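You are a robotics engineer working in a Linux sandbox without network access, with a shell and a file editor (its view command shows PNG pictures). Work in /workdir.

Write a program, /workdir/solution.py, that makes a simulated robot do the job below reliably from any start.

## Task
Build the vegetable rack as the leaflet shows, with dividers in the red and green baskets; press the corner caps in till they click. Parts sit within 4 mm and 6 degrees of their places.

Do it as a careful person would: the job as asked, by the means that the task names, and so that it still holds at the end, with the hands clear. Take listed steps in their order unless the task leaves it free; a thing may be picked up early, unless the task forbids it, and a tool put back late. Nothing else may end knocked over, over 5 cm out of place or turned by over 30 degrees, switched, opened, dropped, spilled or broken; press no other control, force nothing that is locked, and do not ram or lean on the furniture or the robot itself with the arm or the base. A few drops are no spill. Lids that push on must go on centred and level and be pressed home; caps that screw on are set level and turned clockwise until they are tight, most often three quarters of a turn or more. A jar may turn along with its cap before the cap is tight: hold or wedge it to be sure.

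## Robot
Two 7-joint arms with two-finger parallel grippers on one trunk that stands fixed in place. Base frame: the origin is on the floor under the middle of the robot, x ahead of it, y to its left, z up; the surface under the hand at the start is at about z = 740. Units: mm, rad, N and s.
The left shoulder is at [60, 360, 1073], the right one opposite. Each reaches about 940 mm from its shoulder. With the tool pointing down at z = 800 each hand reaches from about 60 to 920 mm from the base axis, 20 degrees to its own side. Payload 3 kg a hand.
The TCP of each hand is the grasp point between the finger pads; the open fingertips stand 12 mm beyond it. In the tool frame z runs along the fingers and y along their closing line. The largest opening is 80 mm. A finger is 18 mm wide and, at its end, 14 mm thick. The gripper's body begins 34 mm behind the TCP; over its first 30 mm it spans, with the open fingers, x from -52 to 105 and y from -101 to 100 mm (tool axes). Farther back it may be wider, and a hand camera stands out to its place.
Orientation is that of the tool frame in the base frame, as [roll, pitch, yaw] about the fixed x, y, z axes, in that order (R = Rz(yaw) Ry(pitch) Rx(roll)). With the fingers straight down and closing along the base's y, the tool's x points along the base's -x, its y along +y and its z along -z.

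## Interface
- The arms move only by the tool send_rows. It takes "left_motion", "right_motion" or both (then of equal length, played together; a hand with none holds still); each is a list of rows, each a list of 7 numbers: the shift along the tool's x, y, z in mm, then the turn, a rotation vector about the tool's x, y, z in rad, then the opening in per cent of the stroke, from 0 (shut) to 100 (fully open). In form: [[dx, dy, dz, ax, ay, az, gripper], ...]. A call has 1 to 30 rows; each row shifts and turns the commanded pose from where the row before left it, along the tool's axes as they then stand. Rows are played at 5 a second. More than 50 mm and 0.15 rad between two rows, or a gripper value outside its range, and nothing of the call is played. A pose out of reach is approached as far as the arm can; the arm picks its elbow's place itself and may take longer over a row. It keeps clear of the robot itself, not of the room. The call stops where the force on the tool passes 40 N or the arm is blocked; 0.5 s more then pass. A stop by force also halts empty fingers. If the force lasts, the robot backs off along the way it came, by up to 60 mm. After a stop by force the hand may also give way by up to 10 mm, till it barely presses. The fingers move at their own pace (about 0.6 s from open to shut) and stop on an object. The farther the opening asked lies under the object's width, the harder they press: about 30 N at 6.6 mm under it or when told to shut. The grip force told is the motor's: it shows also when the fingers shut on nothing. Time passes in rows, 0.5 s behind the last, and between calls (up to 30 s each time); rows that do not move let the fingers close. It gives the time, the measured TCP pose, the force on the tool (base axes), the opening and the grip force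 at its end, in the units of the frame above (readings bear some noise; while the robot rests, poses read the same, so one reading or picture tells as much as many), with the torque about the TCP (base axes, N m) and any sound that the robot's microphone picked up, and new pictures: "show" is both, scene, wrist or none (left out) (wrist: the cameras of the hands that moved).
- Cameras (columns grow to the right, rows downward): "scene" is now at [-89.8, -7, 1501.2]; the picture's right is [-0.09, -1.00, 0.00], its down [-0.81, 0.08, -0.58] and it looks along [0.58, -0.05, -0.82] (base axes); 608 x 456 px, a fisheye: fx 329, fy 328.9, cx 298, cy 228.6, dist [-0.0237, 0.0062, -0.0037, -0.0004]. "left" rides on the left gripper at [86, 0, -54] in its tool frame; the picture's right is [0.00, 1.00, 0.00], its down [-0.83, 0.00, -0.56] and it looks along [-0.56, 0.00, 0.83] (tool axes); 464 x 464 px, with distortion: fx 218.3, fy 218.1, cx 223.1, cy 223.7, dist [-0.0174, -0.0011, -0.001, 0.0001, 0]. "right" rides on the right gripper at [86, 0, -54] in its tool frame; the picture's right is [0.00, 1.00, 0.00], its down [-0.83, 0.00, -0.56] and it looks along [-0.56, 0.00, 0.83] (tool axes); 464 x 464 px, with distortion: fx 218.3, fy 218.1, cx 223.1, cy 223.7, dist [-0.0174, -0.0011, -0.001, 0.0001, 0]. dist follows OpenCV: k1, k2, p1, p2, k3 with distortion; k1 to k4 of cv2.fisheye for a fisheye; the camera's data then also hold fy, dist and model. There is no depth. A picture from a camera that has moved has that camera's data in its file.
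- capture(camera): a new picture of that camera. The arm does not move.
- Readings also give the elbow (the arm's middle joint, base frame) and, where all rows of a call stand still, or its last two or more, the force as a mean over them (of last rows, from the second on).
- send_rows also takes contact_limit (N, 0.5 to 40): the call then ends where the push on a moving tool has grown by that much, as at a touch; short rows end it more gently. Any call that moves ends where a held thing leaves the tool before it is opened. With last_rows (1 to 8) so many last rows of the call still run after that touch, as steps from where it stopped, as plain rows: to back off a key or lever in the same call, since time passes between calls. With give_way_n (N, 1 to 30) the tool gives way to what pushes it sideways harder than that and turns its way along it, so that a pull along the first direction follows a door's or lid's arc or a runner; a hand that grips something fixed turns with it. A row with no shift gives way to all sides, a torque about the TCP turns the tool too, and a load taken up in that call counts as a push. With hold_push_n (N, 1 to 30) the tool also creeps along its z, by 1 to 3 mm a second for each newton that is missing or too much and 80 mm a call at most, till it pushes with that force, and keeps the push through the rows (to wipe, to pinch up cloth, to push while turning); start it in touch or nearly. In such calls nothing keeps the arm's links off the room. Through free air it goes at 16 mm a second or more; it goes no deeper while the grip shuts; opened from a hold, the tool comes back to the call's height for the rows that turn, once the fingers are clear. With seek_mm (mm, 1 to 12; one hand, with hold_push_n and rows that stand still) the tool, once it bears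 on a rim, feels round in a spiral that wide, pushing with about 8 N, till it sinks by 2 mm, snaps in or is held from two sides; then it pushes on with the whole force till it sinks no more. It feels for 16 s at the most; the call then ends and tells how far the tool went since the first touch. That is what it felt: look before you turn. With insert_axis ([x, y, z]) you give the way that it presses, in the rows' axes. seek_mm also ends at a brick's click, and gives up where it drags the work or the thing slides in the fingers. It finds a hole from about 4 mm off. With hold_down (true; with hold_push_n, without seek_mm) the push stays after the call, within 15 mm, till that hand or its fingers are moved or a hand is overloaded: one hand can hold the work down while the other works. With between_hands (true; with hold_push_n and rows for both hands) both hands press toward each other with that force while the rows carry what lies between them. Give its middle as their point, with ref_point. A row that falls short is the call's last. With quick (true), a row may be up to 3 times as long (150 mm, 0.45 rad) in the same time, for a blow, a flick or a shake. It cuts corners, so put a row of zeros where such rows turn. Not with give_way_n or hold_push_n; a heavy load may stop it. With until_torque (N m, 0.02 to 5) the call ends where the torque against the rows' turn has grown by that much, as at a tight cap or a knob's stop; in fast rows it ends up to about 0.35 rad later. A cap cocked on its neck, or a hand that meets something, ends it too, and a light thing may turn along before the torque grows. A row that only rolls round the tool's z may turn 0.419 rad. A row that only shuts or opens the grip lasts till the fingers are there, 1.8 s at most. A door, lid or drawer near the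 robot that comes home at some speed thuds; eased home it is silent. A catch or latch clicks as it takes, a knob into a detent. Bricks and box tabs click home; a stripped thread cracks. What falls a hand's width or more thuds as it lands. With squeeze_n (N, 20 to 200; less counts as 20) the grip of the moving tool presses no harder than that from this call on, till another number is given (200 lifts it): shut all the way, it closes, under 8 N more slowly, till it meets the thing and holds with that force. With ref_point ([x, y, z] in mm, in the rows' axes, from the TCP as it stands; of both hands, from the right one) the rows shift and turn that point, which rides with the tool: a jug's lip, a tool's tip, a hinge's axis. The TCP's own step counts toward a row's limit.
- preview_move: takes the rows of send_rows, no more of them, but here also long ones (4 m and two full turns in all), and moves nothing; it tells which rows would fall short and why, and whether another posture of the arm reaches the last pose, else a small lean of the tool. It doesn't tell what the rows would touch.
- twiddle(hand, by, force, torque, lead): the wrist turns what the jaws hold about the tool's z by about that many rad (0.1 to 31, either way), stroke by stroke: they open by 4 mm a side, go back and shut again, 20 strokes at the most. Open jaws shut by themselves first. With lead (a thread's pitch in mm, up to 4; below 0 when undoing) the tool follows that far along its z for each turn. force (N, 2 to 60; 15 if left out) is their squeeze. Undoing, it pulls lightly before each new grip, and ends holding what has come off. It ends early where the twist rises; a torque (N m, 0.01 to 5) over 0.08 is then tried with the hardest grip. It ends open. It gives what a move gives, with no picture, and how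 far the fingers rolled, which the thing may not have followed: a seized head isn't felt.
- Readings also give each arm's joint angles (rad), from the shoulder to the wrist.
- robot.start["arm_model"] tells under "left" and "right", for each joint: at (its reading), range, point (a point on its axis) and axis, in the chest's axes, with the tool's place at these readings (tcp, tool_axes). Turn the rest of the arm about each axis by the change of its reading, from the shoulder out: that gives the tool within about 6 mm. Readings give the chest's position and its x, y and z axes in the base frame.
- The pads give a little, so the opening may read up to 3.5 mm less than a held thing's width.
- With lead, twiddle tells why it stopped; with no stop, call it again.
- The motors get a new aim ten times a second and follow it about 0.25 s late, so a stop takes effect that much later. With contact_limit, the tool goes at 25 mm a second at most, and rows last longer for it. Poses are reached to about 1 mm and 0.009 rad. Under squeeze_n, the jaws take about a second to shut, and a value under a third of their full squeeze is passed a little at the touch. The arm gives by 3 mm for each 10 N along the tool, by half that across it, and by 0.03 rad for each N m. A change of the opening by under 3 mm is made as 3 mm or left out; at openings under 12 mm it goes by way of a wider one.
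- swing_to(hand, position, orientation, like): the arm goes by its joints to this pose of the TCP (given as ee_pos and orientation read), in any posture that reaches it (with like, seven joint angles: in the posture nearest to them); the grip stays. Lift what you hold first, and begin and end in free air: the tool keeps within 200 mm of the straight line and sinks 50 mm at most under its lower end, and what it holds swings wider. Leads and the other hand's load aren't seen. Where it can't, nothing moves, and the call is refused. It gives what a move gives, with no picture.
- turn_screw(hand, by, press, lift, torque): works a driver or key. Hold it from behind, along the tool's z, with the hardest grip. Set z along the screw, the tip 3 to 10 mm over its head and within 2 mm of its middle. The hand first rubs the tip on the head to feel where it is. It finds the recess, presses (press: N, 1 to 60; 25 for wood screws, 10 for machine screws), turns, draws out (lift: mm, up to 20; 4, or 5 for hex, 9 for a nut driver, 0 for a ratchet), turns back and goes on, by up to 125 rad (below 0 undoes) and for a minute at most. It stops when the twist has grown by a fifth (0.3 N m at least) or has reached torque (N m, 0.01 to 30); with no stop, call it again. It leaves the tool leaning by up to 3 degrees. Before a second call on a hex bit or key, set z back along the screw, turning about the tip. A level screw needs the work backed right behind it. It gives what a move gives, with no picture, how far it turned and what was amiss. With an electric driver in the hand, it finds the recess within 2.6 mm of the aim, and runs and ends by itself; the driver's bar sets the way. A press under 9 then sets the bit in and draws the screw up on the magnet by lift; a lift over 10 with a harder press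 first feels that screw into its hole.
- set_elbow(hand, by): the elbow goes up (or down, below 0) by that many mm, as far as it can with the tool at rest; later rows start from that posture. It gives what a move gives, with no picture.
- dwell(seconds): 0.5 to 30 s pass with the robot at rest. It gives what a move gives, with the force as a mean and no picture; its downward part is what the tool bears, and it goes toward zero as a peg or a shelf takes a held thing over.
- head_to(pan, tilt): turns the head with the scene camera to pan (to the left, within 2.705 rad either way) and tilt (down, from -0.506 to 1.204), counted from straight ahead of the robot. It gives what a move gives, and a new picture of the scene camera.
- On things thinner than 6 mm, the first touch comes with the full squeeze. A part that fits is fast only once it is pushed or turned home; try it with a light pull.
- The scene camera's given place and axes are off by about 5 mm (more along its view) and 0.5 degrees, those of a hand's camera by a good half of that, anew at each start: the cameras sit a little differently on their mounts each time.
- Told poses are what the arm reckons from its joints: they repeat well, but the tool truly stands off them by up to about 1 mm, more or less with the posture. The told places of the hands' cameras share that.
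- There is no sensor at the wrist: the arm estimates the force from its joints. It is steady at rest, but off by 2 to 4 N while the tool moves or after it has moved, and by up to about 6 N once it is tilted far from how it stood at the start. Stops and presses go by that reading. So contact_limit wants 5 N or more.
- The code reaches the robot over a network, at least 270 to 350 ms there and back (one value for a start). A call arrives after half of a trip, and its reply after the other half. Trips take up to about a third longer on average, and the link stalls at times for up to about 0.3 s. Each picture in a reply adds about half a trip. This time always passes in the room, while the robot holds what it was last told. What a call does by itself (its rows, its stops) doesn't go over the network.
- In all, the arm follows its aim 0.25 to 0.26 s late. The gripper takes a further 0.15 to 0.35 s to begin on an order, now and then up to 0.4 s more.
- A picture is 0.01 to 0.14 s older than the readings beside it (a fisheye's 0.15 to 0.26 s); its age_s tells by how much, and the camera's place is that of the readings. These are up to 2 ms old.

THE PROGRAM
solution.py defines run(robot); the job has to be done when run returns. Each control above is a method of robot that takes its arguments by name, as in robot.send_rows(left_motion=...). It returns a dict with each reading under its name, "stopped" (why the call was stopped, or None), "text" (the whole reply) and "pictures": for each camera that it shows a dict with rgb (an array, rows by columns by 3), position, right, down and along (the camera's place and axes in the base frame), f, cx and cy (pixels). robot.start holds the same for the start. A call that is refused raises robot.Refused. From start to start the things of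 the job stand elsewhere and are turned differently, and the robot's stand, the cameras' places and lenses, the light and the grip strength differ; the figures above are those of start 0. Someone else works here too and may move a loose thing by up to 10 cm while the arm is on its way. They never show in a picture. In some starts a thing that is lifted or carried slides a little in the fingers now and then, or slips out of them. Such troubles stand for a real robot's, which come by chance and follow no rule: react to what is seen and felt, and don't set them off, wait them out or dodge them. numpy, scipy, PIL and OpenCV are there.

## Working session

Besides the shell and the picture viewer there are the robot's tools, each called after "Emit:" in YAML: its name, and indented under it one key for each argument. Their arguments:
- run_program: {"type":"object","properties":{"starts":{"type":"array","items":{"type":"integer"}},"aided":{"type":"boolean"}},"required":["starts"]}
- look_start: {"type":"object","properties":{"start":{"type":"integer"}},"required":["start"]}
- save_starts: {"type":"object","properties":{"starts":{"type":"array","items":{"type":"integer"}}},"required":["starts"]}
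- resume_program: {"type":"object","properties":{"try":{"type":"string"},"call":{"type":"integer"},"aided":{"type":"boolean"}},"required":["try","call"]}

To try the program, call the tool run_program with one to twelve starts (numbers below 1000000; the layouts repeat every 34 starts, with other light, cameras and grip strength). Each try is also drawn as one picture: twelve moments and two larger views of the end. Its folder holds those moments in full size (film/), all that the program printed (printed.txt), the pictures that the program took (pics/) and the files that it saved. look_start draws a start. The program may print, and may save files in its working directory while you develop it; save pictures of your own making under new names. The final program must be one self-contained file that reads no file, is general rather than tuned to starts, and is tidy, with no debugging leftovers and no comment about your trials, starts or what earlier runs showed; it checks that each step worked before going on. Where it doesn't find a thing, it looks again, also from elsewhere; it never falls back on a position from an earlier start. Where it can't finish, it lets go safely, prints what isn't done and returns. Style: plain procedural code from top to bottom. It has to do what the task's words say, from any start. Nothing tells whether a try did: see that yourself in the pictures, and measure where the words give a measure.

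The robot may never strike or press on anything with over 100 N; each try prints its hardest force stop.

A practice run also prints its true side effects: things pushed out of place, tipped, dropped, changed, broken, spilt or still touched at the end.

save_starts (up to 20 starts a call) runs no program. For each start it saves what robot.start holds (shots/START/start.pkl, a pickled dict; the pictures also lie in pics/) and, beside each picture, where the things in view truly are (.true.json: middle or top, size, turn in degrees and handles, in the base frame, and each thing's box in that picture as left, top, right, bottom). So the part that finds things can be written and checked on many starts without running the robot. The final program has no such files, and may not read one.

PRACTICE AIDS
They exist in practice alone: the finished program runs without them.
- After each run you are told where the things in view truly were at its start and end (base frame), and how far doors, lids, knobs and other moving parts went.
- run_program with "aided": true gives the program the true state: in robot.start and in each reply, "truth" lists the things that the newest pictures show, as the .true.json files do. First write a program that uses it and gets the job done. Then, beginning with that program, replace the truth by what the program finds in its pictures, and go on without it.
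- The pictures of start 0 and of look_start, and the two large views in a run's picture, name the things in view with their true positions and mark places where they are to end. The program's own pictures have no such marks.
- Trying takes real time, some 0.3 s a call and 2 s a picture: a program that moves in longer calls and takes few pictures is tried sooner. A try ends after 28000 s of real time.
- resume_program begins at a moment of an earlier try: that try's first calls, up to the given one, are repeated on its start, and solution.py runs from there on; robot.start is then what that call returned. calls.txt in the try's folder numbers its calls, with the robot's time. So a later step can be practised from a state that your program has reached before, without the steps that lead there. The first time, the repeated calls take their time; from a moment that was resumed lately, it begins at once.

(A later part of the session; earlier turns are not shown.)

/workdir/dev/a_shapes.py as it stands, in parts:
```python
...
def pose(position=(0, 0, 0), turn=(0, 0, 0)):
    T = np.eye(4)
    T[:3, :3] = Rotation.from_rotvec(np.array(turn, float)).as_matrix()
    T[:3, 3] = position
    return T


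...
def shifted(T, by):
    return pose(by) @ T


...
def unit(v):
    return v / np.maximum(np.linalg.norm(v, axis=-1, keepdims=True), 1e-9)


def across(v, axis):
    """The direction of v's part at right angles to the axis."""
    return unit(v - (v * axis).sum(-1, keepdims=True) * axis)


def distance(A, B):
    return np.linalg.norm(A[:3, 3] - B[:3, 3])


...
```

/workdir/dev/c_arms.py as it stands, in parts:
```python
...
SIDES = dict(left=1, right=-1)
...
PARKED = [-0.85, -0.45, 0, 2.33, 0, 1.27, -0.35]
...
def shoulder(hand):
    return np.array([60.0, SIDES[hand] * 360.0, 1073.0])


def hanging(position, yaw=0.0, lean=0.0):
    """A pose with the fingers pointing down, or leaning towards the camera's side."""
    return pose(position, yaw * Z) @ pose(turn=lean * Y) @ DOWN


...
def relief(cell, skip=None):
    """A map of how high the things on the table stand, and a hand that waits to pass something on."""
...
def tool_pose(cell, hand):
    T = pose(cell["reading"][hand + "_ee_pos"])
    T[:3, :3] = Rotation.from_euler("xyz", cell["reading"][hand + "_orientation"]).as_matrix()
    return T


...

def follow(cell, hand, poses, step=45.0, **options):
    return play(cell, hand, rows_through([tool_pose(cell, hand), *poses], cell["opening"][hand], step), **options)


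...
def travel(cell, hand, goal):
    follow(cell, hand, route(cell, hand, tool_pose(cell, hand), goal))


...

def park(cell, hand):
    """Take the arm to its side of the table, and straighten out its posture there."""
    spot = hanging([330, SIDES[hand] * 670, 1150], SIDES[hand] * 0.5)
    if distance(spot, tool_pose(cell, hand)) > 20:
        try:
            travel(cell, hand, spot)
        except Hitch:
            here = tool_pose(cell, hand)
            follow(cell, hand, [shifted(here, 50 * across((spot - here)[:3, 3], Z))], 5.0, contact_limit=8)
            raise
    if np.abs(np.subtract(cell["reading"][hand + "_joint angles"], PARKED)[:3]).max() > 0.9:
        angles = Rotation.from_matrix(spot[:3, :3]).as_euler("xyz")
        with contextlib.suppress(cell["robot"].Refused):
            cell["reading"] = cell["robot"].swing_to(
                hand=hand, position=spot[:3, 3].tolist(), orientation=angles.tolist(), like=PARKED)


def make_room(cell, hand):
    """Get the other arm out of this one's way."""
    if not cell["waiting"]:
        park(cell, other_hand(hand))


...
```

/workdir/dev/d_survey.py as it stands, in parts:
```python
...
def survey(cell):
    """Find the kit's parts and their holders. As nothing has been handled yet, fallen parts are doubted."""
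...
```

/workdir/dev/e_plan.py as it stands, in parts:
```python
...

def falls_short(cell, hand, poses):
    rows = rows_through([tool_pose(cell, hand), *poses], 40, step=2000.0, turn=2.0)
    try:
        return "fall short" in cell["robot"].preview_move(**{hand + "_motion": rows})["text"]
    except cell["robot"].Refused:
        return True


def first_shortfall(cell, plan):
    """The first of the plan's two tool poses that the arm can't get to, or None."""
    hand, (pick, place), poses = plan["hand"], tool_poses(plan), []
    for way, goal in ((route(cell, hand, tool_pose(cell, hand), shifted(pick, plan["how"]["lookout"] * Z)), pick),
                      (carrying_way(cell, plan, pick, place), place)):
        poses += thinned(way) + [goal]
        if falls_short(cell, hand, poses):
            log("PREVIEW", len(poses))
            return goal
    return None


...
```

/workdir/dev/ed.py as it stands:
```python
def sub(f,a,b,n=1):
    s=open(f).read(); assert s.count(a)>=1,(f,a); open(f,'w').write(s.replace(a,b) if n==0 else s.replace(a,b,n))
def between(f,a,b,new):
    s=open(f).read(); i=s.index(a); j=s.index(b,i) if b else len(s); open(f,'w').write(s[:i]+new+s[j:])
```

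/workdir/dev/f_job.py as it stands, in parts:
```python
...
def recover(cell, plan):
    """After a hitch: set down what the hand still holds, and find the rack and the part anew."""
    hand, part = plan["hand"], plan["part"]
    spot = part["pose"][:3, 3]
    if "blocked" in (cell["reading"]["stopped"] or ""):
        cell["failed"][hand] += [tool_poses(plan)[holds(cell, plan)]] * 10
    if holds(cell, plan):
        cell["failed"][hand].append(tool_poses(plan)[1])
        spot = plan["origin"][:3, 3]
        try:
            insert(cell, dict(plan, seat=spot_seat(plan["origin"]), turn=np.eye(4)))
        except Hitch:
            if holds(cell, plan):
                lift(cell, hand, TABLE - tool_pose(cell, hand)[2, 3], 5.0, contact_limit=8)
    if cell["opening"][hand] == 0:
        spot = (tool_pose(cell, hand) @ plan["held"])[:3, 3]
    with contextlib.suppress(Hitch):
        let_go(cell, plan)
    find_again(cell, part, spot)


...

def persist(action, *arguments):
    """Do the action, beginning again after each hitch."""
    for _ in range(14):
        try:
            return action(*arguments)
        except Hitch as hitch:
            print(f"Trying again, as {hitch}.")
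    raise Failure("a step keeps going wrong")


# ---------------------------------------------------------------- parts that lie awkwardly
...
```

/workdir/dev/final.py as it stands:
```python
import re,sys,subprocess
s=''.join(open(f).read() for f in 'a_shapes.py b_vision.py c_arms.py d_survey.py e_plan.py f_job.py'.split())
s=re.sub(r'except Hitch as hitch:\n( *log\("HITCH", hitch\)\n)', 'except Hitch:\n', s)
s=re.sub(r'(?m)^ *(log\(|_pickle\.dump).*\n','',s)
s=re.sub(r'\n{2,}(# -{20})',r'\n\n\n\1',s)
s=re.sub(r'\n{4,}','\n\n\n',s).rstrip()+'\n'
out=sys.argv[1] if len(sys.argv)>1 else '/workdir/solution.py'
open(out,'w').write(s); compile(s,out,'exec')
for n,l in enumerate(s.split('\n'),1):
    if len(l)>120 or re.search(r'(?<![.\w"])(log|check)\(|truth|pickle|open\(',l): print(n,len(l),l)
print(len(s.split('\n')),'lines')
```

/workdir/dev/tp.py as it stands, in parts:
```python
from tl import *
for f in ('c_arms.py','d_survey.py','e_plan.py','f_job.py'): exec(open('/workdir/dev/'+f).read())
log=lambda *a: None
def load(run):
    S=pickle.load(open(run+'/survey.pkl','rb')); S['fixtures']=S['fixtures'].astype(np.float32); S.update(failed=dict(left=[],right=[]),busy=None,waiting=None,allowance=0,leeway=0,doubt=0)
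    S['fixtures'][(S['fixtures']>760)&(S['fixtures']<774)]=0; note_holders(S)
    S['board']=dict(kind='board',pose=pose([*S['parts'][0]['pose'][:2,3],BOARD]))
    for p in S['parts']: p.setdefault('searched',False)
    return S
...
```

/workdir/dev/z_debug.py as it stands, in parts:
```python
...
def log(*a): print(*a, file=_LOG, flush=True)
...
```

```bash
cd /workdir/dev; python3 - <<'E'
from ed import *
s=open('e_plan.py').read(); i=s.index('def falls_short'); j=s.index('def first_shortfall'); fs=s[i:j]; open('e_plan.py','w').write(s[:i]+s[j:])
sub('c_arms.py','def follow(cell',fs+'def follow(cell')
between('c_arms.py','def park(cell, hand):','def make_room','''def parking_spot(hand):
    return hanging([330, SIDES[hand] * 670, 1150], SIDES[hand] * 0.5)


def swing_home(cell, hand):
    """From free air, go by the joints to the parking spot and its plain posture."""
    spot = parking_spot(hand)
    angles = Rotation.from_matrix(spot[:3, :3]).as_euler("xyz")
    with contextlib.suppress(cell["robot"].Refused):
        cell["reading"] = cell["robot"].swing_to(
            hand=hand, position=spot[:3, 3].tolist(), orientation=angles.tolist(), like=PARKED)


def park(cell, hand):
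    """Take the arm to its side of the table, and straighten out its posture there."""
    spot = parking_spot(hand)
    if distance(spot, tool_pose(cell, hand)) > 20:
        try:
            travel(cell, hand, spot)
        except Hitch:
            here = tool_pose(cell, hand)
            follow(cell, hand, [shifted(here, 50 * across((spot - here)[:3, 3], Z))], 5.0, contact_limit=8)
            raise
    if np.abs(np.subtract(cell["reading"][hand + "_joint angles"], PARKED)[:3]).max() > 0.9:
        swing_home(cell, hand)


def unwind(cell, hand):
    """Free an arm whose wrist has flipped over or whose joints are at their ends.

    It rises straight up or, where it can't, as a whole about its shoulder, and then swings home.
    """
    joints, here = cell["reading"][hand + "_joint angles"], tool_pose(cell, hand)
    if abs(joints[4]) > 2 or joints[5] < 0 or f"{hand} hand out of reach" in cell["reading"]["text"]:
        rise, outstretched = max(1180 - here[2, 3], 20), shifted(here, -shoulder(hand))
        way, axis = [shifted(here, rise * Z)], np.cross(outstretched[:3, 3], Z)
        if falls_short(cell, hand, way):
            way = [pose(shoulder(hand), share * min(rise / np.linalg.norm(axis), 0.9) * unit(axis)) @ outstretched
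                   for share in np.linspace(0.1, 1, 10)]
        with contextlib.suppress(Hitch):
            follow(cell, hand, way, 10.0, contact_limit=10)
        log("NOTE unwind", hand, len(way), tool_pose(cell, hand)[:3, 3])
        if tool_pose(cell, hand)[2, 3] > relief(cell).max() + 60:
            swing_home(cell, hand)


''')
sub('f_job.py','''        spot = plan["origin"][:3, 3]
        try:
''','''        spot = plan["origin"][:3, 3]
        unwind(cell, hand)
        try:
''')
sub('f_job.py','''def persist(action, *arguments):''','''def persist(action, cell, *arguments):''')
sub('f_job.py','''            return action(*arguments)
''','''            return action(cell, *arguments)
''')
sub('f_job.py','''            print(f"Trying again, as {hitch}.")
''','''            print(f"Trying again, as {hitch}.")
            for hand in SIDES:
                unwind(cell, hand)
''')
sub('f_job.py','''            park(cell, hand)
        except Hitch as trouble:''','''            persist(park, cell, hand)
        except Failure as trouble:''')
E
cat > y_tmp.py <<'E'


def run(robot):
    S = _pickle.load(open("/workdir/runs/043_start370/survey.pkl", "rb"))
    cell = dict(S, robot=robot, reading=robot.start, clicks=0, busy=None, waiting=None, allowance=0, leeway=0, doubt=0, fixtures=S["fixtures"].astype(np.float32),
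                opening=dict.fromkeys(SIDES, 80), failed={hand: [] for hand in SIDES})
    persist(park, cell, "right")
    print(cell["reading"]["right_joint angles"], cell["reading"]["right_ee_pos"])
E
./mk.sh a_shapes.py b_vision.py c_arms.py d_survey.py e_plan.py f_job.py y_tmp.py z_debug.py
```

```text
built
```

Emit:
resume_program:
  try: "045_start404"
  call: 156
  aided: true

```text
start 404: the program ran to its end; ended at 441 s after 5 calls; force stops 0; side effects: none; picture: runs/047_start404/film.png
truly, at the start (base frame, mm): yellow rack basket middle [570.0, 245.0, 777.0], turned -90.0 degrees; green rack basket middle [671.0, -309.0, 776.0], turned -28.0 degrees; rack post middle [435.0, 120.0, 800.0], turned -90.0 degrees; rack post middle [435.0, 185.0, 800.0], turned -90.0 degrees; rack post middle [365.0, 120.0, 800.0], turned -90.0 degrees; rack post middle [365.0, 185.0, 800.0], turned -90.0 degrees; rack post middle [435.0, -180.0, 800.0], turned -90.0 degrees; rack post middle [435.0, -245.0, 800.0], turned -90.0 degrees; rack post middle [365.0, -180.0, 800.0], turned -90.0 degrees; rack post middle [365.0, -245.0, 800.0], turned -90.0 degrees; basket divider middle [400.0, 45.0, 780.0], turned -90.0 degrees; basket divider middle [400.0, -5.0, 780.0], turned -90.0 degrees; basket divider middle [400.0, -55.0, 780.0], turned -90.0 degrees; basket divider middle [400.0, -105.0, 780.0], turned -90.0 degrees; corner cap middle [330.0, 251.0, 765.0], turned 15.0 degrees; corner cap middle [430.0, 348.0, 765.0], turned -91.0 degrees
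truly, at the end (base frame, mm): yellow rack basket middle [570.0, 245.0, 777.0], turned -90.0 degrees; green rack basket middle [672.0, -309.0, 776.0], turned -29.0 degrees; rack post middle [435.0, 120.0, 800.0], turned -90.0 degrees; rack post middle [435.0, 185.0, 800.0], turned -90.0 degrees; rack post middle [365.0, 120.0, 800.0], turned -90.0 degrees; rack post middle [365.0, 185.0, 800.0], turned -90.0 degrees; rack post middle [512.0, 73.0, 840.0], turned -75.0 degrees; rack post middle [628.0, 73.0, 840.0], turned -75.0 degrees; rack post middle [365.0, -180.0, 800.0], turned -90.0 degrees; rack post middle [527.0, -158.0, 763.0], turned 95.0 degrees; basket divider middle [400.0, 45.0, 780.0], turned -90.0 degrees; basket divider middle [571.0, -66.0, 792.0], turned -90.0 degrees; basket divider middle [400.0, -5.0, 780.0], turned 90.0 degrees; corner cap middle [330.0, 251.0, 765.0], turned 15.0 degrees; corner cap middle [430.0, 348.0, 765.0], turned -91.0 degrees; corner cap middle [510.0, -227.0, 765.0], turned -178.0 degrees
Trying again, as the right arm stopped: out of reach.
[-0.819, -0.464, -0.031, 2.337, -0.012, 1.269, -0.344] [330.0, -670.5, 1150.3]
```

```bash
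cd /workdir; cut -c1-260 runs/047_start404/log.txt
```

```text
1 r 30  t 417.9 [486.5, -173.3, 915.3] [-3.115, -0.235, 0.016] F [0.3, 1.2, -1.3] w 80.0 q [ 0.99  0.37 -0.65  2.06 -2.85 -0.57  0.15] right hand out of reach, approached as far as the arm can: row 2 (row 2: joint 5, 6 at its end (1 is at the shoulder); short 
2 r 10 8 t 420.7 [471.7, -220.7, 915.8] [-3.115, -0.235, 0.016] F [0.3, 1.1, -0.3] w 80.0 q [ 1.12  0.33 -0.91  2.19 -2.71 -0.55 -0.1 ]
4 r 30 10 t 433.2 [481.7, -216.4, 1192.8] [-2.868, -0.81, -0.115] F [0.5, 1.3, 0.3] w 80.0 q [ 2.73  0.49 -2.66  2.22 -2.52 -0.58 -0.28]
NOTE unwind right 10 [ 481.7 -216.4 1192.8]
5 swing_to 
cpu 0.511347673 real 6.74515438079834
```

```bash
cd /workdir/dev && ls && python3 final.py && wc -l ../solution.py && head -40 ../solution.py && grep -n "open(" ../solution.py
```

```text
a_shapes.py
all17.sh
b.sh
b_vision.py
bd.sh
c_arms.py
cam.py
d_survey.py
e1.py
e2.py
e3.py
e4.py
e5.py
e_plan.py
ed.py
f_job.py
final.py
fk.py
fkdata.pkl
lg.sh
lib0.py
lib1.py
mc.py
mk.sh
mont.py
mounts.pkl
nl.sh
o1.txt
o2.txt
old
old1
slips.py
sm.py
t1.py
t10.py
t11.py
t12.py
t13.py
t14.py
t15.py
t16.py
t17.py
t18.py
t19.py
t2.py
t20.py
t21.py
t22.py
t23.py
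t24.py
t25.py
t26.py
t27.py
t28.py
t29.py
t3.py
t30.py
t31.py
t32.py
t33.py
t34.py
t35.py
t36.py
t37.py
t38.py
t39.py
t4.py
t40.py
t41.py
t42.py
t43.py
t44.py
t45.py
t46.py
t47.py
t48.py
t49.py
t5.py
t50.py
t51.py
t52.py
t53.py
t54.py
t55.py
t56.py
t57.py
t58.py
t59.py
t6.py
t60.py
t61.py
t62.py
t63.py
t64.py
t65.py
t66.py
t67.py
t68.py
t69.py
t7.py
t70.py
t71.py
t72.py
t73.py
t74.py
t75.py
t76.py
t77.py
t8.py
t9.py
tl.py
tp.py
y_drop.py
y_res.py
y_seek.py
y_tmp.py
z_debug.py
1549 33 def lay_open(cell, parts, seats):
1767 lines
1766 ../solution.py
"""Build the vegetable rack: dividers, posts, baskets and caps in the leaflet's order.

Poses are 4x4 matrices in the base frame (mm, rad). Every part is found by matching a
model of its edges to the pictures, and looked at again before it is gripped, while it
is held over its place, and after it has been let go.
"""
import contextlib
import functools
import itertools
import re

import cv2
import numpy as np
from scipy.ndimage import maximum_filter1d
from scipy.optimize import least_squares
from scipy.spatial.transform import Rotation


# ---------------------------------------------------------------- the kit's measures

TABLE = 740.0
BOARD = 752.0
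HOLDER_TOP = 772.0
RING_TOP = 767.5
CAP_RING_OFFSET = 75.0
RED_RIM = 810.0
RACK_TOP = 1047.0
BASKET_HEIGHT = 50.0
BASKET_FLOOR = 46.0
WALL = (111.2, 66.2)
SOCKETS = [(sx * 103.0, sy * 58.0) for sx in (-1, 1) for sy in (-1, 1)]
SLOTS = (-36.3, 36.3)
POST_BODY = 60.0
DIVIDER_HALF = (63.5, 2.0, 28.0)
POST_PROFILE = [(0, -48), (5, -48), (7.4, -44), (7.4, -30), (11, -30),
                (11, 30), (7.4, 30), (7.4, 44), (5, 48), (0, 48)]
CAP_PROFILE = [(0, -12), (4.8, -12), (7, -8.5), (7, 0), (12.5, 0), (12.5, 10), (9.7, 15), (0, 15)]
BASKETS = ("red", "yellow", "green")
KIT = dict(red=1, yellow=1, green=1, divider=4, post=8, cap=4)
NAMES = {kind: kind + " basket" * (kind in BASKETS) for kind in KIT}
1549:def lay_open(cell, parts, seats):
```

Emit:
run_program:
  starts: [412,413,414,415,416,417,418,419,420,421,422,423]

```text
start 412: the program ran to its end; ended at 826 s after 320 calls; force stops 0; side effects: none; picture: runs/048_start412/film.png
truly, at the start (base frame, mm): yellow rack basket middle [520.0, 345.0, 777.0], turned -90.0 degrees; green rack basket middle [546.0, -257.0, 777.0], turned 98.0 degrees; rack post middle [385.0, 220.0, 800.0], turned -90.0 degrees; rack post middle [385.0, 285.0, 800.0], turned -90.0 degrees; rack post middle [315.0, 220.0, 800.0], turned -90.0 degrees; rack post middle [315.0, 285.0, 800.0], turned -90.0 degrees; rack post middle [385.0, -80.0, 800.0], turned -90.0 degrees; rack post middle [385.0, -145.0, 800.0], turned -90.0 degrees; rack post middle [315.0, -80.0, 800.0], turned -90.0 degrees; rack post middle [315.0, -145.0, 800.0], turned -90.0 degrees; basket divider middle [350.0, 145.0, 780.0], turned -90.0 degrees; basket divider middle [350.0, 95.0, 780.0], turned -90.0 degrees; basket divider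 middle [350.0, 45.0, 780.0], turned -90.0 degrees; basket divider middle [350.0, -5.0, 780.0], turned -90.0 degrees; corner cap middle [271.0, 224.0, 765.0], turned -70.0 degrees; corner cap middle [303.0, 441.0, 765.0], turned -17.0 degrees
truly, at the end (base frame, mm): yellow rack basket middle [520.0, 70.0, 895.0], turned -90.0 degrees; green rack basket middle [521.0, 70.0, 1005.0], turned 90.0 degrees; rack post middle [462.0, 173.0, 840.0], turned -90.0 degrees; rack post middle [462.0, 173.0, 950.0], turned -90.0 degrees; rack post middle [579.0, 173.0, 950.0], turned -121.0 degrees; rack post middle [462.0, -33.0, 840.0], turned -75.0 degrees; rack post middle [463.0, -33.0, 950.0], turned -59.0 degrees; basket divider middle [521.0, 107.0, 1012.0], turned -90.0 degrees; basket divider middle [519.0, 106.0, 792.0], turned -90.0 degrees; basket divider middle [520.0, 33.0, 792.0], turned -90.0 degrees; basket divider middle [522.0, 34.0, 1012.0], turned -90.0 degrees; corner cap middle [578.0, 173.0, 1032.0], turned -54.0 degrees; corner cap middle [462.0, 173.0, 1032.0], turned -138.0 degrees; corner cap middle [463.0, -33.0, 1032.0], turned 174.0 degrees; corner cap middle [579.0, -33.0, 1032.0], turned -155.0 degrees; enamel tumbler middle [545.0, 785.0, 778.0], turned -90.0 degrees
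Trying again, as the left arm stopped: stopped in row 17 (left hand): the held thing left the tool; the commanded pose is now the measured one.
Trying again, as the cap needs a new grip.
The rack is built; 4 clicks were heard.

start 413: the program ran to its end; ended at 800 s after 312 calls; force stops 0; side effects: none; picture: runs/048_start413/film.png
truly, at the start (base frame, mm): yellow rack basket middle [520.0, 345.0, 777.0], turned -90.0 degrees; green rack basket middle [591.0, -272.0, 777.0], turned 83.0 degrees; rack post middle [385.0, 220.0, 800.0], turned -90.0 degrees; rack post middle [385.0, 285.0, 800.0], turned -90.0 degrees; rack post middle [315.0, 220.0, 800.0], turned -90.0 degrees; rack post middle [315.0, 285.0, 800.0], turned -90.0 degrees; rack post middle [385.0, -80.0, 800.0], turned -90.0 degrees; rack post middle [385.0, -145.0, 800.0], turned -90.0 degrees; rack post middle [315.0, -80.0, 800.0], turned -90.0 degrees; rack post middle [315.0, -145.0, 800.0], turned -90.0 degrees; basket divider middle [350.0, 145.0, 780.0], turned -90.0 degrees; basket divider middle [350.0, 95.0, 780.0], turned -90.0 degrees; basket divider middle [350.0, 45.0, 780.0], turned -90.0 degrees; basket divider middle [350.0, -5.0, 780.0], turned -90.0 degrees; corner cap middle [422.0, 339.0, 765.0], turned -16.0 degrees; corner cap middle [254.0, 150.0, 753.0], turned -124.0 degrees
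truly, at the end (base frame, mm): yellow rack basket middle [520.0, 71.0, 895.0], turned -90.0 degrees; green rack basket middle [520.0, 72.0, 1005.0], turned 89.0 degrees; rack post middle [463.0, 174.0, 840.0], turned -90.0 degrees; rack post middle [579.0, 173.0, 840.0], turned -91.0 degrees; rack post middle [463.0, 175.0, 950.0], turned -106.0 degrees; rack post middle [580.0, 174.0, 950.0], turned -122.0 degrees; rack post middle [462.0, -32.0, 840.0], turned -75.0 degrees; rack post middle [461.0, -31.0, 950.0], turned -61.0 degrees; basket divider middle [521.0, 108.0, 1012.0], turned -91.0 degrees; basket divider middle [519.0, 35.0, 1012.0], turned -91.0 degrees; corner cap middle [579.0, 174.0, 1032.0], turned -32.0 degrees; corner cap middle [463.0, 175.0, 1032.0], turned 160.0 degrees; corner cap middle [461.0, -31.0, 1032.0], turned -12.0 degrees; corner cap middle [577.0, -32.0, 1032.0], turned -8.0 degrees; enamel tumbler middle [545.0, 785.0, 778.0], turned -90.0 degrees
The rack is built; 4 clicks were heard.

start 414: the program ran to its end; ended at 789 s after 306 calls; force stops 0; side effects: none; picture: runs/048_start414/film.png
truly, at the start (base frame, mm): yellow rack basket middle [645.0, 225.0, 777.0], turned -99.0 degrees; green rack basket middle [680.0, -418.0, 777.0], turned -50.0 degrees; rack post middle [485.0, 70.0, 800.0], turned -90.0 degrees; rack post middle [485.0, 135.0, 800.0], turned -90.0 degrees; rack post middle [415.0, 70.0, 800.0], turned -90.0 degrees; rack post middle [415.0, 135.0, 800.0], turned -90.0 degrees; rack post middle [485.0, -230.0, 800.0], turned -90.0 degrees; rack post middle [485.0, -295.0, 800.0], turned -90.0 degrees; rack post middle [415.0, -230.0, 800.0], turned -90.0 degrees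; rack post middle [415.0, -295.0, 800.0], turned -90.0 degrees; basket divider middle [450.0, -5.0, 780.0], turned -90.0 degrees; basket divider middle [450.0, -55.0, 780.0], turned -90.0 degrees; basket divider middle [450.0, -105.0, 780.0], turned -90.0 degrees; basket divider middle [450.0, -155.0, 780.0], turned -90.0 degrees; corner cap middle [372.0, 154.0, 765.0], turned -1.0 degrees; corner cap middle [439.0, 309.0, 765.0], turned 63.0 degrees
truly, at the end (base frame, mm): yellow rack basket middle [621.0, -80.0, 895.0], turned -90.0 degrees; green rack basket middle [622.0, -80.0, 1005.0], turned 90.0 degrees; rack post middle [562.0, 23.0, 840.0], turned -105.0 degrees; rack post middle [678.0, 24.0, 840.0], turned -106.0 degrees; rack post middle [563.0, 22.0, 950.0], turned -89.0 degrees; rack post middle [679.0, 23.0, 950.0], turned -75.0 degrees; rack post middle [563.0, -183.0, 840.0], turned -90.0 degrees; rack post middle [564.0, -184.0, 950.0], turned -90.0 degrees; basket divider middle [622.0, -44.0, 1012.0], turned -90.0 degrees; basket divider middle [620.0, -43.0, 792.0], turned -90.0 degrees; basket divider middle [620.0, -115.0, 792.0], turned -90.0 degrees; basket divider middle [622.0, -116.0, 1012.0], turned -90.0 degrees; corner cap middle [563.0, 22.0, 1032.0], turned -61.0 degrees; corner cap middle [679.0, 23.0, 1032.0], turned 42.0 degrees; corner cap middle [680.0, -183.0, 1032.0], turned 93.0 degrees; corner cap middle [564.0, -184.0, 1032.0], turned 88.0 degrees
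Trying again, as the left arm stopped: stopped in row 8 (left hand): the held thing left the tool; the commanded pose is now the measured one.
The rack is built; 4 clicks were heard.

start 415: the program ran to its end; ended at 1626 s after 560 calls; force stops 0; side effects: none; picture: runs/048_start415/film.png
truly, at the start (base frame, mm): yellow rack basket middle [679.0, 283.0, 777.0], turned -116.0 degrees; green rack basket middle [727.0, -350.0, 777.0], turned 96.0 degrees; rack post middle [535.0, 120.0, 800.0], turned -90.0 degrees; rack post middle [535.0, 185.0, 800.0], turned -90.0 degrees; rack post middle [465.0, 120.0, 800.0], turned -90.0 degrees; rack post middle [465.0, 185.0, 800.0], turned -90.0 degrees; rack post middle [535.0, -180.0, 800.0], turned -90.0 degrees; rack post middle [535.0, -245.0, 800.0], turned -90.0 degrees; rack post middle [465.0, -180.0, 800.0], turned -90.0 degrees; rack post middle [465.0, -245.0, 800.0], turned -90.0 degrees; basket divider middle [500.0, 45.0, 780.0], turned -90.0 degrees; basket divider middle [500.0, -5.0, 780.0], turned -90.0 degrees; basket divider middle [500.0, -55.0, 780.0], turned -90.0 degrees; basket divider middle [500.0, -105.0, 780.0], turned -90.0 degrees; corner cap middle [512.0, 355.0, 765.0], turned -176.0 degrees; corner cap middle [435.0, 315.0, 765.0], turned 164.0 degrees
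truly, at the end (base frame, mm): yellow rack basket middle [670.0, -30.0, 895.0], turned -90.0 degrees; green rack basket middle [671.0, -29.0, 1005.0], turned 90.0 degrees; rack post middle [612.0, 73.0, 840.0], turned -90.0 degrees; rack post middle [612.0, 73.0, 950.0], turned -75.0 degrees; rack post middle [613.0, -133.0, 840.0], turned -91.0 degrees; rack post middle [613.0, -133.0, 950.0], turned -90.0 degrees; basket divider middle [671.0, -66.0, 1012.0], turned -90.0 degrees; corner cap middle [612.0, 73.0, 1032.0], turned 94.0 degrees; corner cap middle [498.0, 320.0, 765.0], turned 168.0 degrees; corner cap middle [730.0, -132.0, 1032.0], turned -28.0 degrees; corner cap middle [614.0, -133.0, 1032.0], turned -58.0 degrees
Trying again, as the cap wasn't seen where it had been.
Trying again, as the cap needs a new grip.
Trying again, as the cap needs a new grip.
Trying again, as the cap needs a new grip.
Stopped, as no grip gets a cap to its place. Not done: caps on the green basket.

start 416: the program ran to its end; ended at 885 s after 340 calls; force stops 0; side effects: none; picture: runs/048_start416/film.png
truly, at the start (base frame, mm): yellow rack basket middle [620.0, 195.0, 777.0], turned -90.0 degrees; green rack basket middle [643.0, -399.0, 777.0], turned -140.0 degrees; rack post middle [485.0, 70.0, 800.0], turned -90.0 degrees; rack post middle [485.0, 135.0, 800.0], turned -90.0 degrees; rack post middle [415.0, 70.0, 800.0], turned -90.0 degrees; rack post middle [415.0, 135.0, 800.0], turned -90.0 degrees; rack post middle [485.0, -230.0, 800.0], turned -90.0 degrees; rack post middle [485.0, -295.0, 800.0], turned -90.0 degrees; rack post middle [415.0, -230.0, 800.0], turned -90.0 degrees; rack post middle [415.0, -295.0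, 800.0], turned -90.0 degrees; basket divider middle [450.0, -5.0, 780.0], turned -90.0 degrees; basket divider middle [450.0, -55.0, 780.0], turned -90.0 degrees; basket divider middle [450.0, -105.0, 780.0], turned -90.0 degrees; basket divider middle [450.0, -155.0, 780.0], turned -90.0 degrees; corner cap middle [391.0, 282.0, 765.0], turned -149.0 degrees; corner cap middle [493.0, 250.0, 765.0], turned 108.0 degrees
truly, at the end (base frame, mm): yellow rack basket middle [620.0, -80.0, 895.0], turned -90.0 degrees; green rack basket middle [621.0, -80.0, 1005.0], turned -90.0 degrees; rack post middle [563.0, 24.0, 840.0], turned -105.0 degrees; rack post middle [679.0, 23.0, 840.0], turned -105.0 degrees; rack post middle [563.0, 23.0, 950.0], turned -106.0 degrees; rack post middle [679.0, 23.0, 950.0], turned -76.0 degrees; rack post middle [562.0, -182.0, 840.0], turned -90.0 degrees; rack post middle [562.0, -183.0, 950.0], turned -91.0 degrees; basket divider middle [621.0, -44.0, 1012.0], turned -90.0 degrees; basket divider middle [620.0, -116.0, 792.0], turned -90.0 degrees; basket divider middle [620.0, -117.0, 1012.0], turned -90.0 degrees; corner cap middle [679.0, 22.0, 1032.0], turned -165.0 degrees; corner cap middle [563.0, 23.0, 1032.0], turned 48.0 degrees; corner cap middle [562.0, -183.0, 1032.0], turned 55.0 degrees; corner cap middle [678.0, -184.0, 1032.0], turned -152.0 degrees; chai holder middle [480.0, 740.0, 749.0], turned -90.0 degrees
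The rack is built; 4 clicks were heard.

start 417: the program ran to its end; ended at 689 s after 277 calls; force stops 0; side effects: none; picture: runs/048_start417/film.png
truly, at the start (base frame, mm): yellow rack basket middle [518.0, 315.0, 777.0], turned -105.0 degrees; green rack basket middle [568.0, -280.0, 777.0], turned 28.0 degrees; rack post middle [385.0, 120.0, 800.0], turned -90.0 degrees; rack post middle [385.0, 185.0, 800.0], turned -90.0 degrees; rack post middle [315.0, 120.0, 800.0], turned -90.0 degrees; rack post middle [315.0, 185.0, 800.0], turned -90.0 degrees; rack post middle [385.0, -180.0, 800.0], turned -90.0 degrees; rack post middle [385.0, -245.0, 800.0], turned -90.0 degrees; rack post middle [315.0, -180.0, 800.0], turned -90.0 degrees; rack post middle [315.0, -245.0, 800.0], turned -90.0 degrees; basket divider middle [350.0, 45.0, 780.0], turned -90.0 degrees; basket divider middle [350.0, -5.0, 780.0], turned -90.0 degrees; basket divider middle [350.0, -55.0, 780.0], turned -90.0 degrees; basket divider middle [350.0, -105.0, 780.0], turned -90.0 degrees; corner cap middle [261.0, 152.0, 753.0], turned 129.0 degrees; corner cap middle [292.0, 288.0, 765.0], turned 37.0 degrees
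truly, at the end (base frame, mm): yellow rack basket middle [520.0, -31.0, 895.0], turned -90.0 degrees; green rack basket middle [521.0, -32.0, 1005.0], turned 90.0 degrees; rack post middle [462.0, 72.0, 840.0], turned -90.0 degrees; rack post middle [578.0, 72.0, 840.0], turned -90.0 degrees; rack post middle [462.0, 71.0, 950.0], turned -90.0 degrees; rack post middle [578.0, 72.0, 950.0], turned -103.0 degrees; rack post middle [462.0, -134.0, 840.0], turned -89.0 degrees; rack post middle [463.0, -135.0, 950.0], turned -76.0 degrees; basket divider middle [521.0, 4.0, 1012.0], turned -90.0 degrees; basket divider middle [520.0, -67.0, 1012.0], turned -90.0 degrees; corner cap middle [462.0, 71.0, 1032.0], turned 108.0 degrees; corner cap middle [578.0, 71.0, 1032.0], turned 8.0 degrees; corner cap middle [579.0, -135.0, 1032.0], turned 11.0 degrees; corner cap middle [463.0, -135.0, 1032.0], turned 145.0 degrees; chai holder middle [380.0, 790.0, 749.0], turned -90.0 degrees; enamel tumbler middle [545.0, 685.0, 778.0], turned -90.0 degrees
The rack is built; 4 clicks were heard.

start 418: the program ran to its end; ended at 802 s after 315 calls; force stops 0; side effects: none; picture: runs/048_start418/film.png
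truly, at the start (base frame, mm): yellow rack basket middle [548.0, 374.0, 777.0], turned 77.0 degrees; green rack basket middle [606.0, -233.0, 777.0], turned 57.0 degrees; rack post middle [385.0, 220.0, 800.0], turned -90.0 degrees; rack post middle [385.0, 285.0, 800.0], turned -90.0 degrees; rack post middle [315.0, 220.0, 800.0], turned -90.0 degrees; rack post middle [315.0, 285.0, 800.0], turned -90.0 degrees; rack post middle [385.0, -80.0, 800.0], turned -90.0 degrees; rack post middle [385.0, -145.0, 800.0], turned -90.0 degrees; rack post middle [315.0, -80.0, 800.0], turned -90.0 degrees; rack post middle [315.0, -145.0, 800.0], turned -90.0 degrees; basket divider middle [350.0, 145.0, 780.0], turned -90.0 degrees; basket divider middle [350.0, 95.0, 780.0], turned -90.0 degrees; basket divider middle [350.0, 45.0, 780.0], turned -90.0 degrees; basket divider middle [350.0, -5.0, 780.0], turned -90.0 degrees; corner cap middle [303.0, 433.0, 765.0], turned 85.0 degrees; corner cap middle [399.0, 408.0, 765.0], turned -78.0 degrees
truly, at the end (base frame, mm): yellow rack basket middle [520.0, 70.0, 895.0], turned -90.0 degrees; green rack basket middle [519.0, 70.0, 1005.0], turned 90.0 degrees; rack post middle [461.0, 173.0, 950.0], turned -90.0 degrees; rack post middle [578.0, 173.0, 950.0], turned -107.0 degrees; rack post middle [462.0, -33.0, 950.0], turned -120.0 degrees; rack post middle [577.0, 173.0, 840.0], turned -60.0 degrees; rack post middle [462.0, -33.0, 840.0], turned -89.0 degrees; rack post middle [461.0, 173.0, 840.0], turned -46.0 degrees; basket divider middle [520.0, 105.0, 1012.0], turned -90.0 degrees; basket divider middle [518.0, 106.0, 792.0], turned -90.0 degrees; basket divider middle [521.0, 34.0, 1012.0], turned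 -90.0 degrees; corner cap middle [577.0, 173.0, 1032.0], turned 40.0 degrees; corner cap middle [461.0, 172.0, 1032.0], turned 147.0 degrees; corner cap middle [462.0, -34.0, 1032.0], turned -161.0 degrees; corner cap middle [578.0, -33.0, 1032.0], turned -78.0 degrees; enamel tumbler middle [545.0, 785.0, 778.0], turned -90.0 degrees
Trying again, as the left arm stopped: stopped in row 4 (left hand): the held thing left the tool; the commanded pose is now the measured one.
The rack is built; 4 clicks were heard.

start 419: the program ran to its end; ended at 840 s after 324 calls; force stops 0; side effects: none; picture: runs/048_start419/film.png
truly, at the start (base frame, mm): yellow rack basket middle [570.0, 295.0, 777.0], turned -90.0 degrees; green rack basket middle [640.0, -308.0, 777.0], turned -134.0 degrees; rack post middle [435.0, 170.0, 800.0], turned -90.0 degrees; rack post middle [435.0, 235.0, 800.0], turned -90.0 degrees; rack post middle [365.0, 170.0, 800.0], turned -90.0 degrees; rack post middle [365.0, 235.0, 800.0], turned -90.0 degrees; rack post middle [435.0, -130.0, 800.0], turned -90.0 degrees; rack post middle [435.0, -195.0, 800.0], turned -90.0 degrees; rack post middle [365.0, -130.0, 800.0], turned -90.0 degrees; rack post middle [365.0, -195.0, 800.0], turned -90.0 degrees; basket divider middle [400.0, 95.0, 780.0], turned -90.0 degrees; basket divider middle [400.0, 45.0, 780.0], turned -90.0 degrees; basket divider middle [400.0, -5.0, 780.0], turned -90.0 degrees; basket divider middle [400.0, -55.0, 780.0], turned -90.0 degrees; corner cap middle [454.0, 362.0, 765.0], turned -23.0 degrees; corner cap middle [306.0, 67.0, 753.0], turned 37.0 degrees
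truly, at the end (base frame, mm): yellow rack basket middle [571.0, 20.0, 895.0], turned -91.0 degrees; green rack basket middle [571.0, 19.0, 1005.0], turned -91.0 degrees; rack post middle [514.0, 123.0, 950.0], turned -90.0 degrees; rack post middle [630.0, 122.0, 950.0], turned -90.0 degrees; rack post middle [512.0, -83.0, 950.0], turned -95.0 degrees; rack post middle [628.0, -84.0, 950.0], turned -161.0 degrees; rack post middle [630.0, 123.0, 840.0], turned -32.0 degrees; rack post middle [628.0, -83.0, 840.0], turned -90.0 degrees; rack post middle [513.0, 123.0, 840.0], turned -60.0 degrees; rack post middle [512.0, -83.0, 840.0], turned -78.0 degrees; basket divider middle [572.0, 55.0, 1012.0], turned -91.0 degrees; basket divider middle [571.0, 56.0, 792.0], turned -90.0 degrees; basket divider middle [571.0, -17.0, 1012.0], turned -91.0 degrees; corner cap middle [514.0, 123.0, 1032.0], turned -129.0 degrees; corner cap middle [630.0, 121.0, 1032.0], turned -9.0 degrees; corner cap middle [512.0, -83.0, 1032.0], turned 179.0 degrees
Trying again, as the left arm stopped: stopped in row 3 (left hand): the held thing left the tool; the commanded pose is now the measured one.
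Trying again, as the left arm stopped: stopped in row 4 (left hand): the held thing left the tool; the commanded pose is now the measured one.
The rack is built; 4 clicks were heard.

start 420: the program ran to its end; ended at 811 s after 311 calls; force stops 0; side effects: none; picture: runs/048_start420/film.png
truly, at the start (base frame, mm): yellow rack basket middle [670.0, 245.0, 777.0], turned -90.0 degrees; green rack basket middle [666.0, -391.0, 777.0], turned -102.0 degrees; rack post middle [535.0, 120.0, 800.0], turned -90.0 degrees; rack post middle [535.0, 185.0, 800.0], turned -90.0 degrees; rack post middle [465.0, 120.0, 800.0], turned -90.0 degrees; rack post middle [465.0, 185.0, 800.0], turned -90.0 degrees; rack post middle [535.0, -180.0, 800.0], turned -90.0 degrees; rack post middle [535.0, -245.0, 800.0], turned -90.0 degrees; rack post middle [465.0, -180.0, 800.0], turned -90.0 degrees; rack post middle [465.0, -245.0, 800.0], turned -90.0 degrees; basket divider middle [500.0, 45.0, 780.0], turned -90.0 degrees; basket divider middle [500.0, -5.0, 780.0], turned -90.0 degrees; basket divider middle [500.0, -55.0, 780.0], turned -90.0 degrees; basket divider middle [500.0, -105.0, 780.0], turned -90.0 degrees; corner cap middle [405.0, 318.0, 753.0], turned 61.0 degrees; corner cap middle [575.0, 82.0, 765.0], turned 179.0 degrees
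truly, at the end (base frame, mm): yellow rack basket middle [671.0, -31.0, 895.0], turned -89.0 degrees; green rack basket middle [671.0, -31.0, 1005.0], turned -89.0 degrees; rack post middle [613.0, -134.0, 840.0], turned -120.0 degrees; rack post middle [728.0, 73.0, 840.0], turned -75.0 degrees; rack post middle [612.0, 72.0, 840.0], turned -89.0 degrees; rack post middle [614.0, -135.0, 950.0], turned -90.0 degrees; rack post middle [612.0, 71.0, 950.0], turned -74.0 degrees; rack post middle [727.0, 73.0, 950.0], turned -90.0 degrees; basket divider middle [670.0, 6.0, 1012.0], turned -90.0 degrees; basket divider middle [671.0, -66.0, 792.0], turned -90.0 degrees; basket divider middle [671.0, -67.0, 1012.0], turned -90.0 degrees; corner cap middle [728.0, 73.0, 1032.0], turned 48.0 degrees; corner cap middle [612.0, 72.0, 1032.0], turned 59.0 degrees; corner cap middle [614.0, -134.0, 1032.0], turned 171.0 degrees; corner cap middle [730.0, -133.0, 1032.0], turned 114.0 degrees
The rack is built; 4 clicks were heard.

start 421: the program ran to its end; ended at 718 s after 279 calls; force stops 0; side effects: none; picture: runs/048_start421/film.png
truly, at the start (base frame, mm): yellow rack basket middle [620.0, 345.0, 777.0], turned -90.0 degrees; green rack basket middle [698.0, -223.0, 777.0], turned 72.0 degrees; rack post middle [485.0, 220.0, 800.0], turned -90.0 degrees; rack post middle [485.0, 285.0, 800.0], turned -90.0 degrees; rack post middle [415.0, 220.0, 800.0], turned -90.0 degrees; rack post middle [415.0, 285.0, 800.0], turned -90.0 degrees; rack post middle [485.0, -80.0, 800.0], turned -90.0 degrees; rack post middle [485.0, -145.0, 800.0], turned -90.0 degrees; rack post middle [415.0, -80.0, 800.0], turned -90.0 degrees; rack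 post middle [415.0, -145.0, 800.0], turned -90.0 degrees; basket divider middle [450.0, 145.0, 780.0], turned -90.0 degrees; basket divider middle [450.0, 95.0, 780.0], turned -90.0 degrees; basket divider middle [450.0, 45.0, 780.0], turned -90.0 degrees; basket divider middle [450.0, -5.0, 780.0], turned -90.0 degrees; corner cap middle [355.0, 376.0, 753.0], turned 130.0 degrees; corner cap middle [449.0, 425.0, 765.0], turned -140.0 degrees
truly, at the end (base frame, mm): yellow rack basket middle [621.0, 70.0, 895.0], turned -90.0 degrees; green rack basket middle [622.0, 70.0, 1005.0], turned 90.0 degrees; rack post middle [563.0, 173.0, 840.0], turned -90.0 degrees; rack post middle [679.0, 173.0, 840.0], turned -105.0 degrees; rack post middle [564.0, 173.0, 950.0], turned -90.0 degrees; rack post middle [680.0, 173.0, 950.0], turned -105.0 degrees; rack post middle [562.0, -33.0, 840.0], turned -75.0 degrees; rack post middle [563.0, -32.0, 950.0], turned -75.0 degrees; basket divider middle [621.0, 107.0, 1012.0], turned -90.0 degrees; basket divider middle [621.0, 35.0, 1012.0], turned -91.0 degrees; corner cap middle [680.0, 173.0, 1032.0], turned 99.0 degrees; corner cap middle [564.0, 174.0, 1032.0], turned 115.0 degrees; corner cap middle [563.0, -32.0, 1032.0], turned 127.0 degrees; corner cap middle [679.0, -33.0, 1032.0], turned -93.0 degrees
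The rack is built; 4 clicks were heard.

start 422: the program ran to its end; ended at 757 s after 296 calls; force stops 0; side effects: none; picture: runs/048_start422/film.png
truly, at the start (base frame, mm): yellow rack basket middle [595.0, 357.0, 777.0], turned -83.0 degrees; green rack basket middle [607.0, -312.0, 777.0], turned 58.0 degrees; rack post middle [435.0, 170.0, 800.0], turned -90.0 degrees; rack post middle [435.0, 235.0, 800.0], turned -90.0 degrees; rack post middle [365.0, 170.0, 800.0], turned -90.0 degrees; rack post middle [365.0, 235.0, 800.0], turned -90.0 degrees; rack post middle [435.0, -130.0, 800.0], turned -90.0 degrees; rack post middle [435.0, -195.0, 800.0], turned -90.0 degrees; rack post middle [365.0, -130.0, 800.0], turned -90.0 degrees; rack post middle [365.0, -195.0, 800.0], turned -90.0 degrees; basket divider middle [400.0, 95.0, 780.0], turned -90.0 degrees; basket divider middle [400.0, 45.0, 780.0], turned -90.0 degrees; basket divider middle [400.0, -5.0, 780.0], turned -90.0 degrees; basket divider middle [400.0, -55.0, 780.0], turned -90.0 degrees; corner cap middle [340.0, 275.0, 765.0], turned 174.0 degrees; corner cap middle [305.0, 322.0, 753.0], turned -130.0 degrees
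truly, at the end (base frame, mm): yellow rack basket middle [570.0, 20.0, 895.0], turned -90.0 degrees; green rack basket middle [571.0, 20.0, 1005.0], turned 90.0 degrees; rack post middle [628.0, 123.0, 840.0], turned -90.0 degrees; rack post middle [513.0, 123.0, 950.0], turned -89.0 degrees; rack post middle [629.0, 123.0, 950.0], turned -74.0 degrees; rack post middle [512.0, 123.0, 840.0], turned -60.0 degrees; rack post middle [512.0, -83.0, 840.0], turned -75.0 degrees; rack post middle [512.0, -83.0, 950.0], turned -90.0 degrees; basket divider middle [571.0, 56.0, 1012.0], turned -90.0 degrees; basket divider middle [569.0, -16.0, 792.0], turned -90.0 degrees; basket divider middle [570.0, -16.0, 1012.0], turned -90.0 degrees; corner cap middle [513.0, 123.0, 1032.0], turned 84.0 degrees; corner cap middle [629.0, 123.0, 1032.0], turned -146.0 degrees; corner cap middle [629.0, -83.0, 1032.0], turned -103.0 degrees; corner cap middle [513.0, -83.0, 1032.0], turned 71.0 degrees; chai holder middle [430.0, 840.0, 749.0], turned -90.0 degrees
The rack is built; 4 clicks were heard.

start 423: the program ran to its end; ended at 725 s after 288 calls; force stops 0; side effects: none; picture: runs/048_start423/film.png
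truly, at the start (base frame, mm): yellow rack basket middle [670.0, 245.0, 777.0], turned -90.0 degrees; green rack basket middle [718.0, -282.0, 777.0], turned -164.0 degrees; rack post middle [535.0, 120.0, 800.0], turned -90.0 degrees; rack post middle [535.0, 185.0, 800.0], turned -90.0 degrees; rack post middle [465.0, 120.0, 800.0], turned -90.0 degrees; rack post middle [465.0, 185.0, 800.0], turned -90.0 degrees; rack post middle [535.0, -180.0, 800.0], turned -90.0 degrees; rack post middle [535.0, -245.0, 800.0], turned -90.0 degrees; rack post middle [465.0, -180.0, 800.0], turned -90.0 degrees; rack post middle [465.0, -245.0, 800.0], turned -90.0 degrees; basket divider middle [500.0, 45.0, 780.0], turned -90.0 degrees; basket divider middle [500.0, -5.0, 780.0], turned -90.0 degrees; basket divider middle [500.0, -55.0, 780.0], turned -90.0 degrees; basket divider middle [500.0, -105.0, 780.0], turned -90.0 degrees; corner cap middle [422.0, 155.0, 765.0], turned 116.0 degrees; corner cap middle [770.0, 121.0, 753.0], turned 68.0 degrees
truly, at the end (base frame, mm): yellow rack basket middle [671.0, -30.0, 895.0], turned -90.0 degrees; green rack basket middle [672.0, -30.0, 1005.0], turned -90.0 degrees; rack post middle [613.0, -133.0, 840.0], turned -120.0 degrees; rack post middle [613.0, 73.0, 840.0], turned -90.0 degrees; rack post middle [729.0, 73.0, 840.0], turned -75.0 degrees; rack post middle [614.0, 73.0, 950.0], turned -90.0 degrees; rack post middle [614.0, -133.0, 950.0], turned -75.0 degrees; rack post middle [730.0, 73.0, 950.0], turned -89.0 degrees; basket divider middle [673.0, 6.0, 1012.0], turned -90.0 degrees; basket divider middle [672.0, -66.0, 1012.0], turned -90.0 degrees; corner cap middle [730.0, 73.0, 1032.0], turned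 162.0 degrees; corner cap middle [614.0, 73.0, 1032.0], turned -66.0 degrees; corner cap middle [615.0, -133.0, 1032.0], turned 70.0 degrees; corner cap middle [731.0, -133.0, 1032.0], turned -10.0 degrees
The rack is built; 4 clicks were heard.
```

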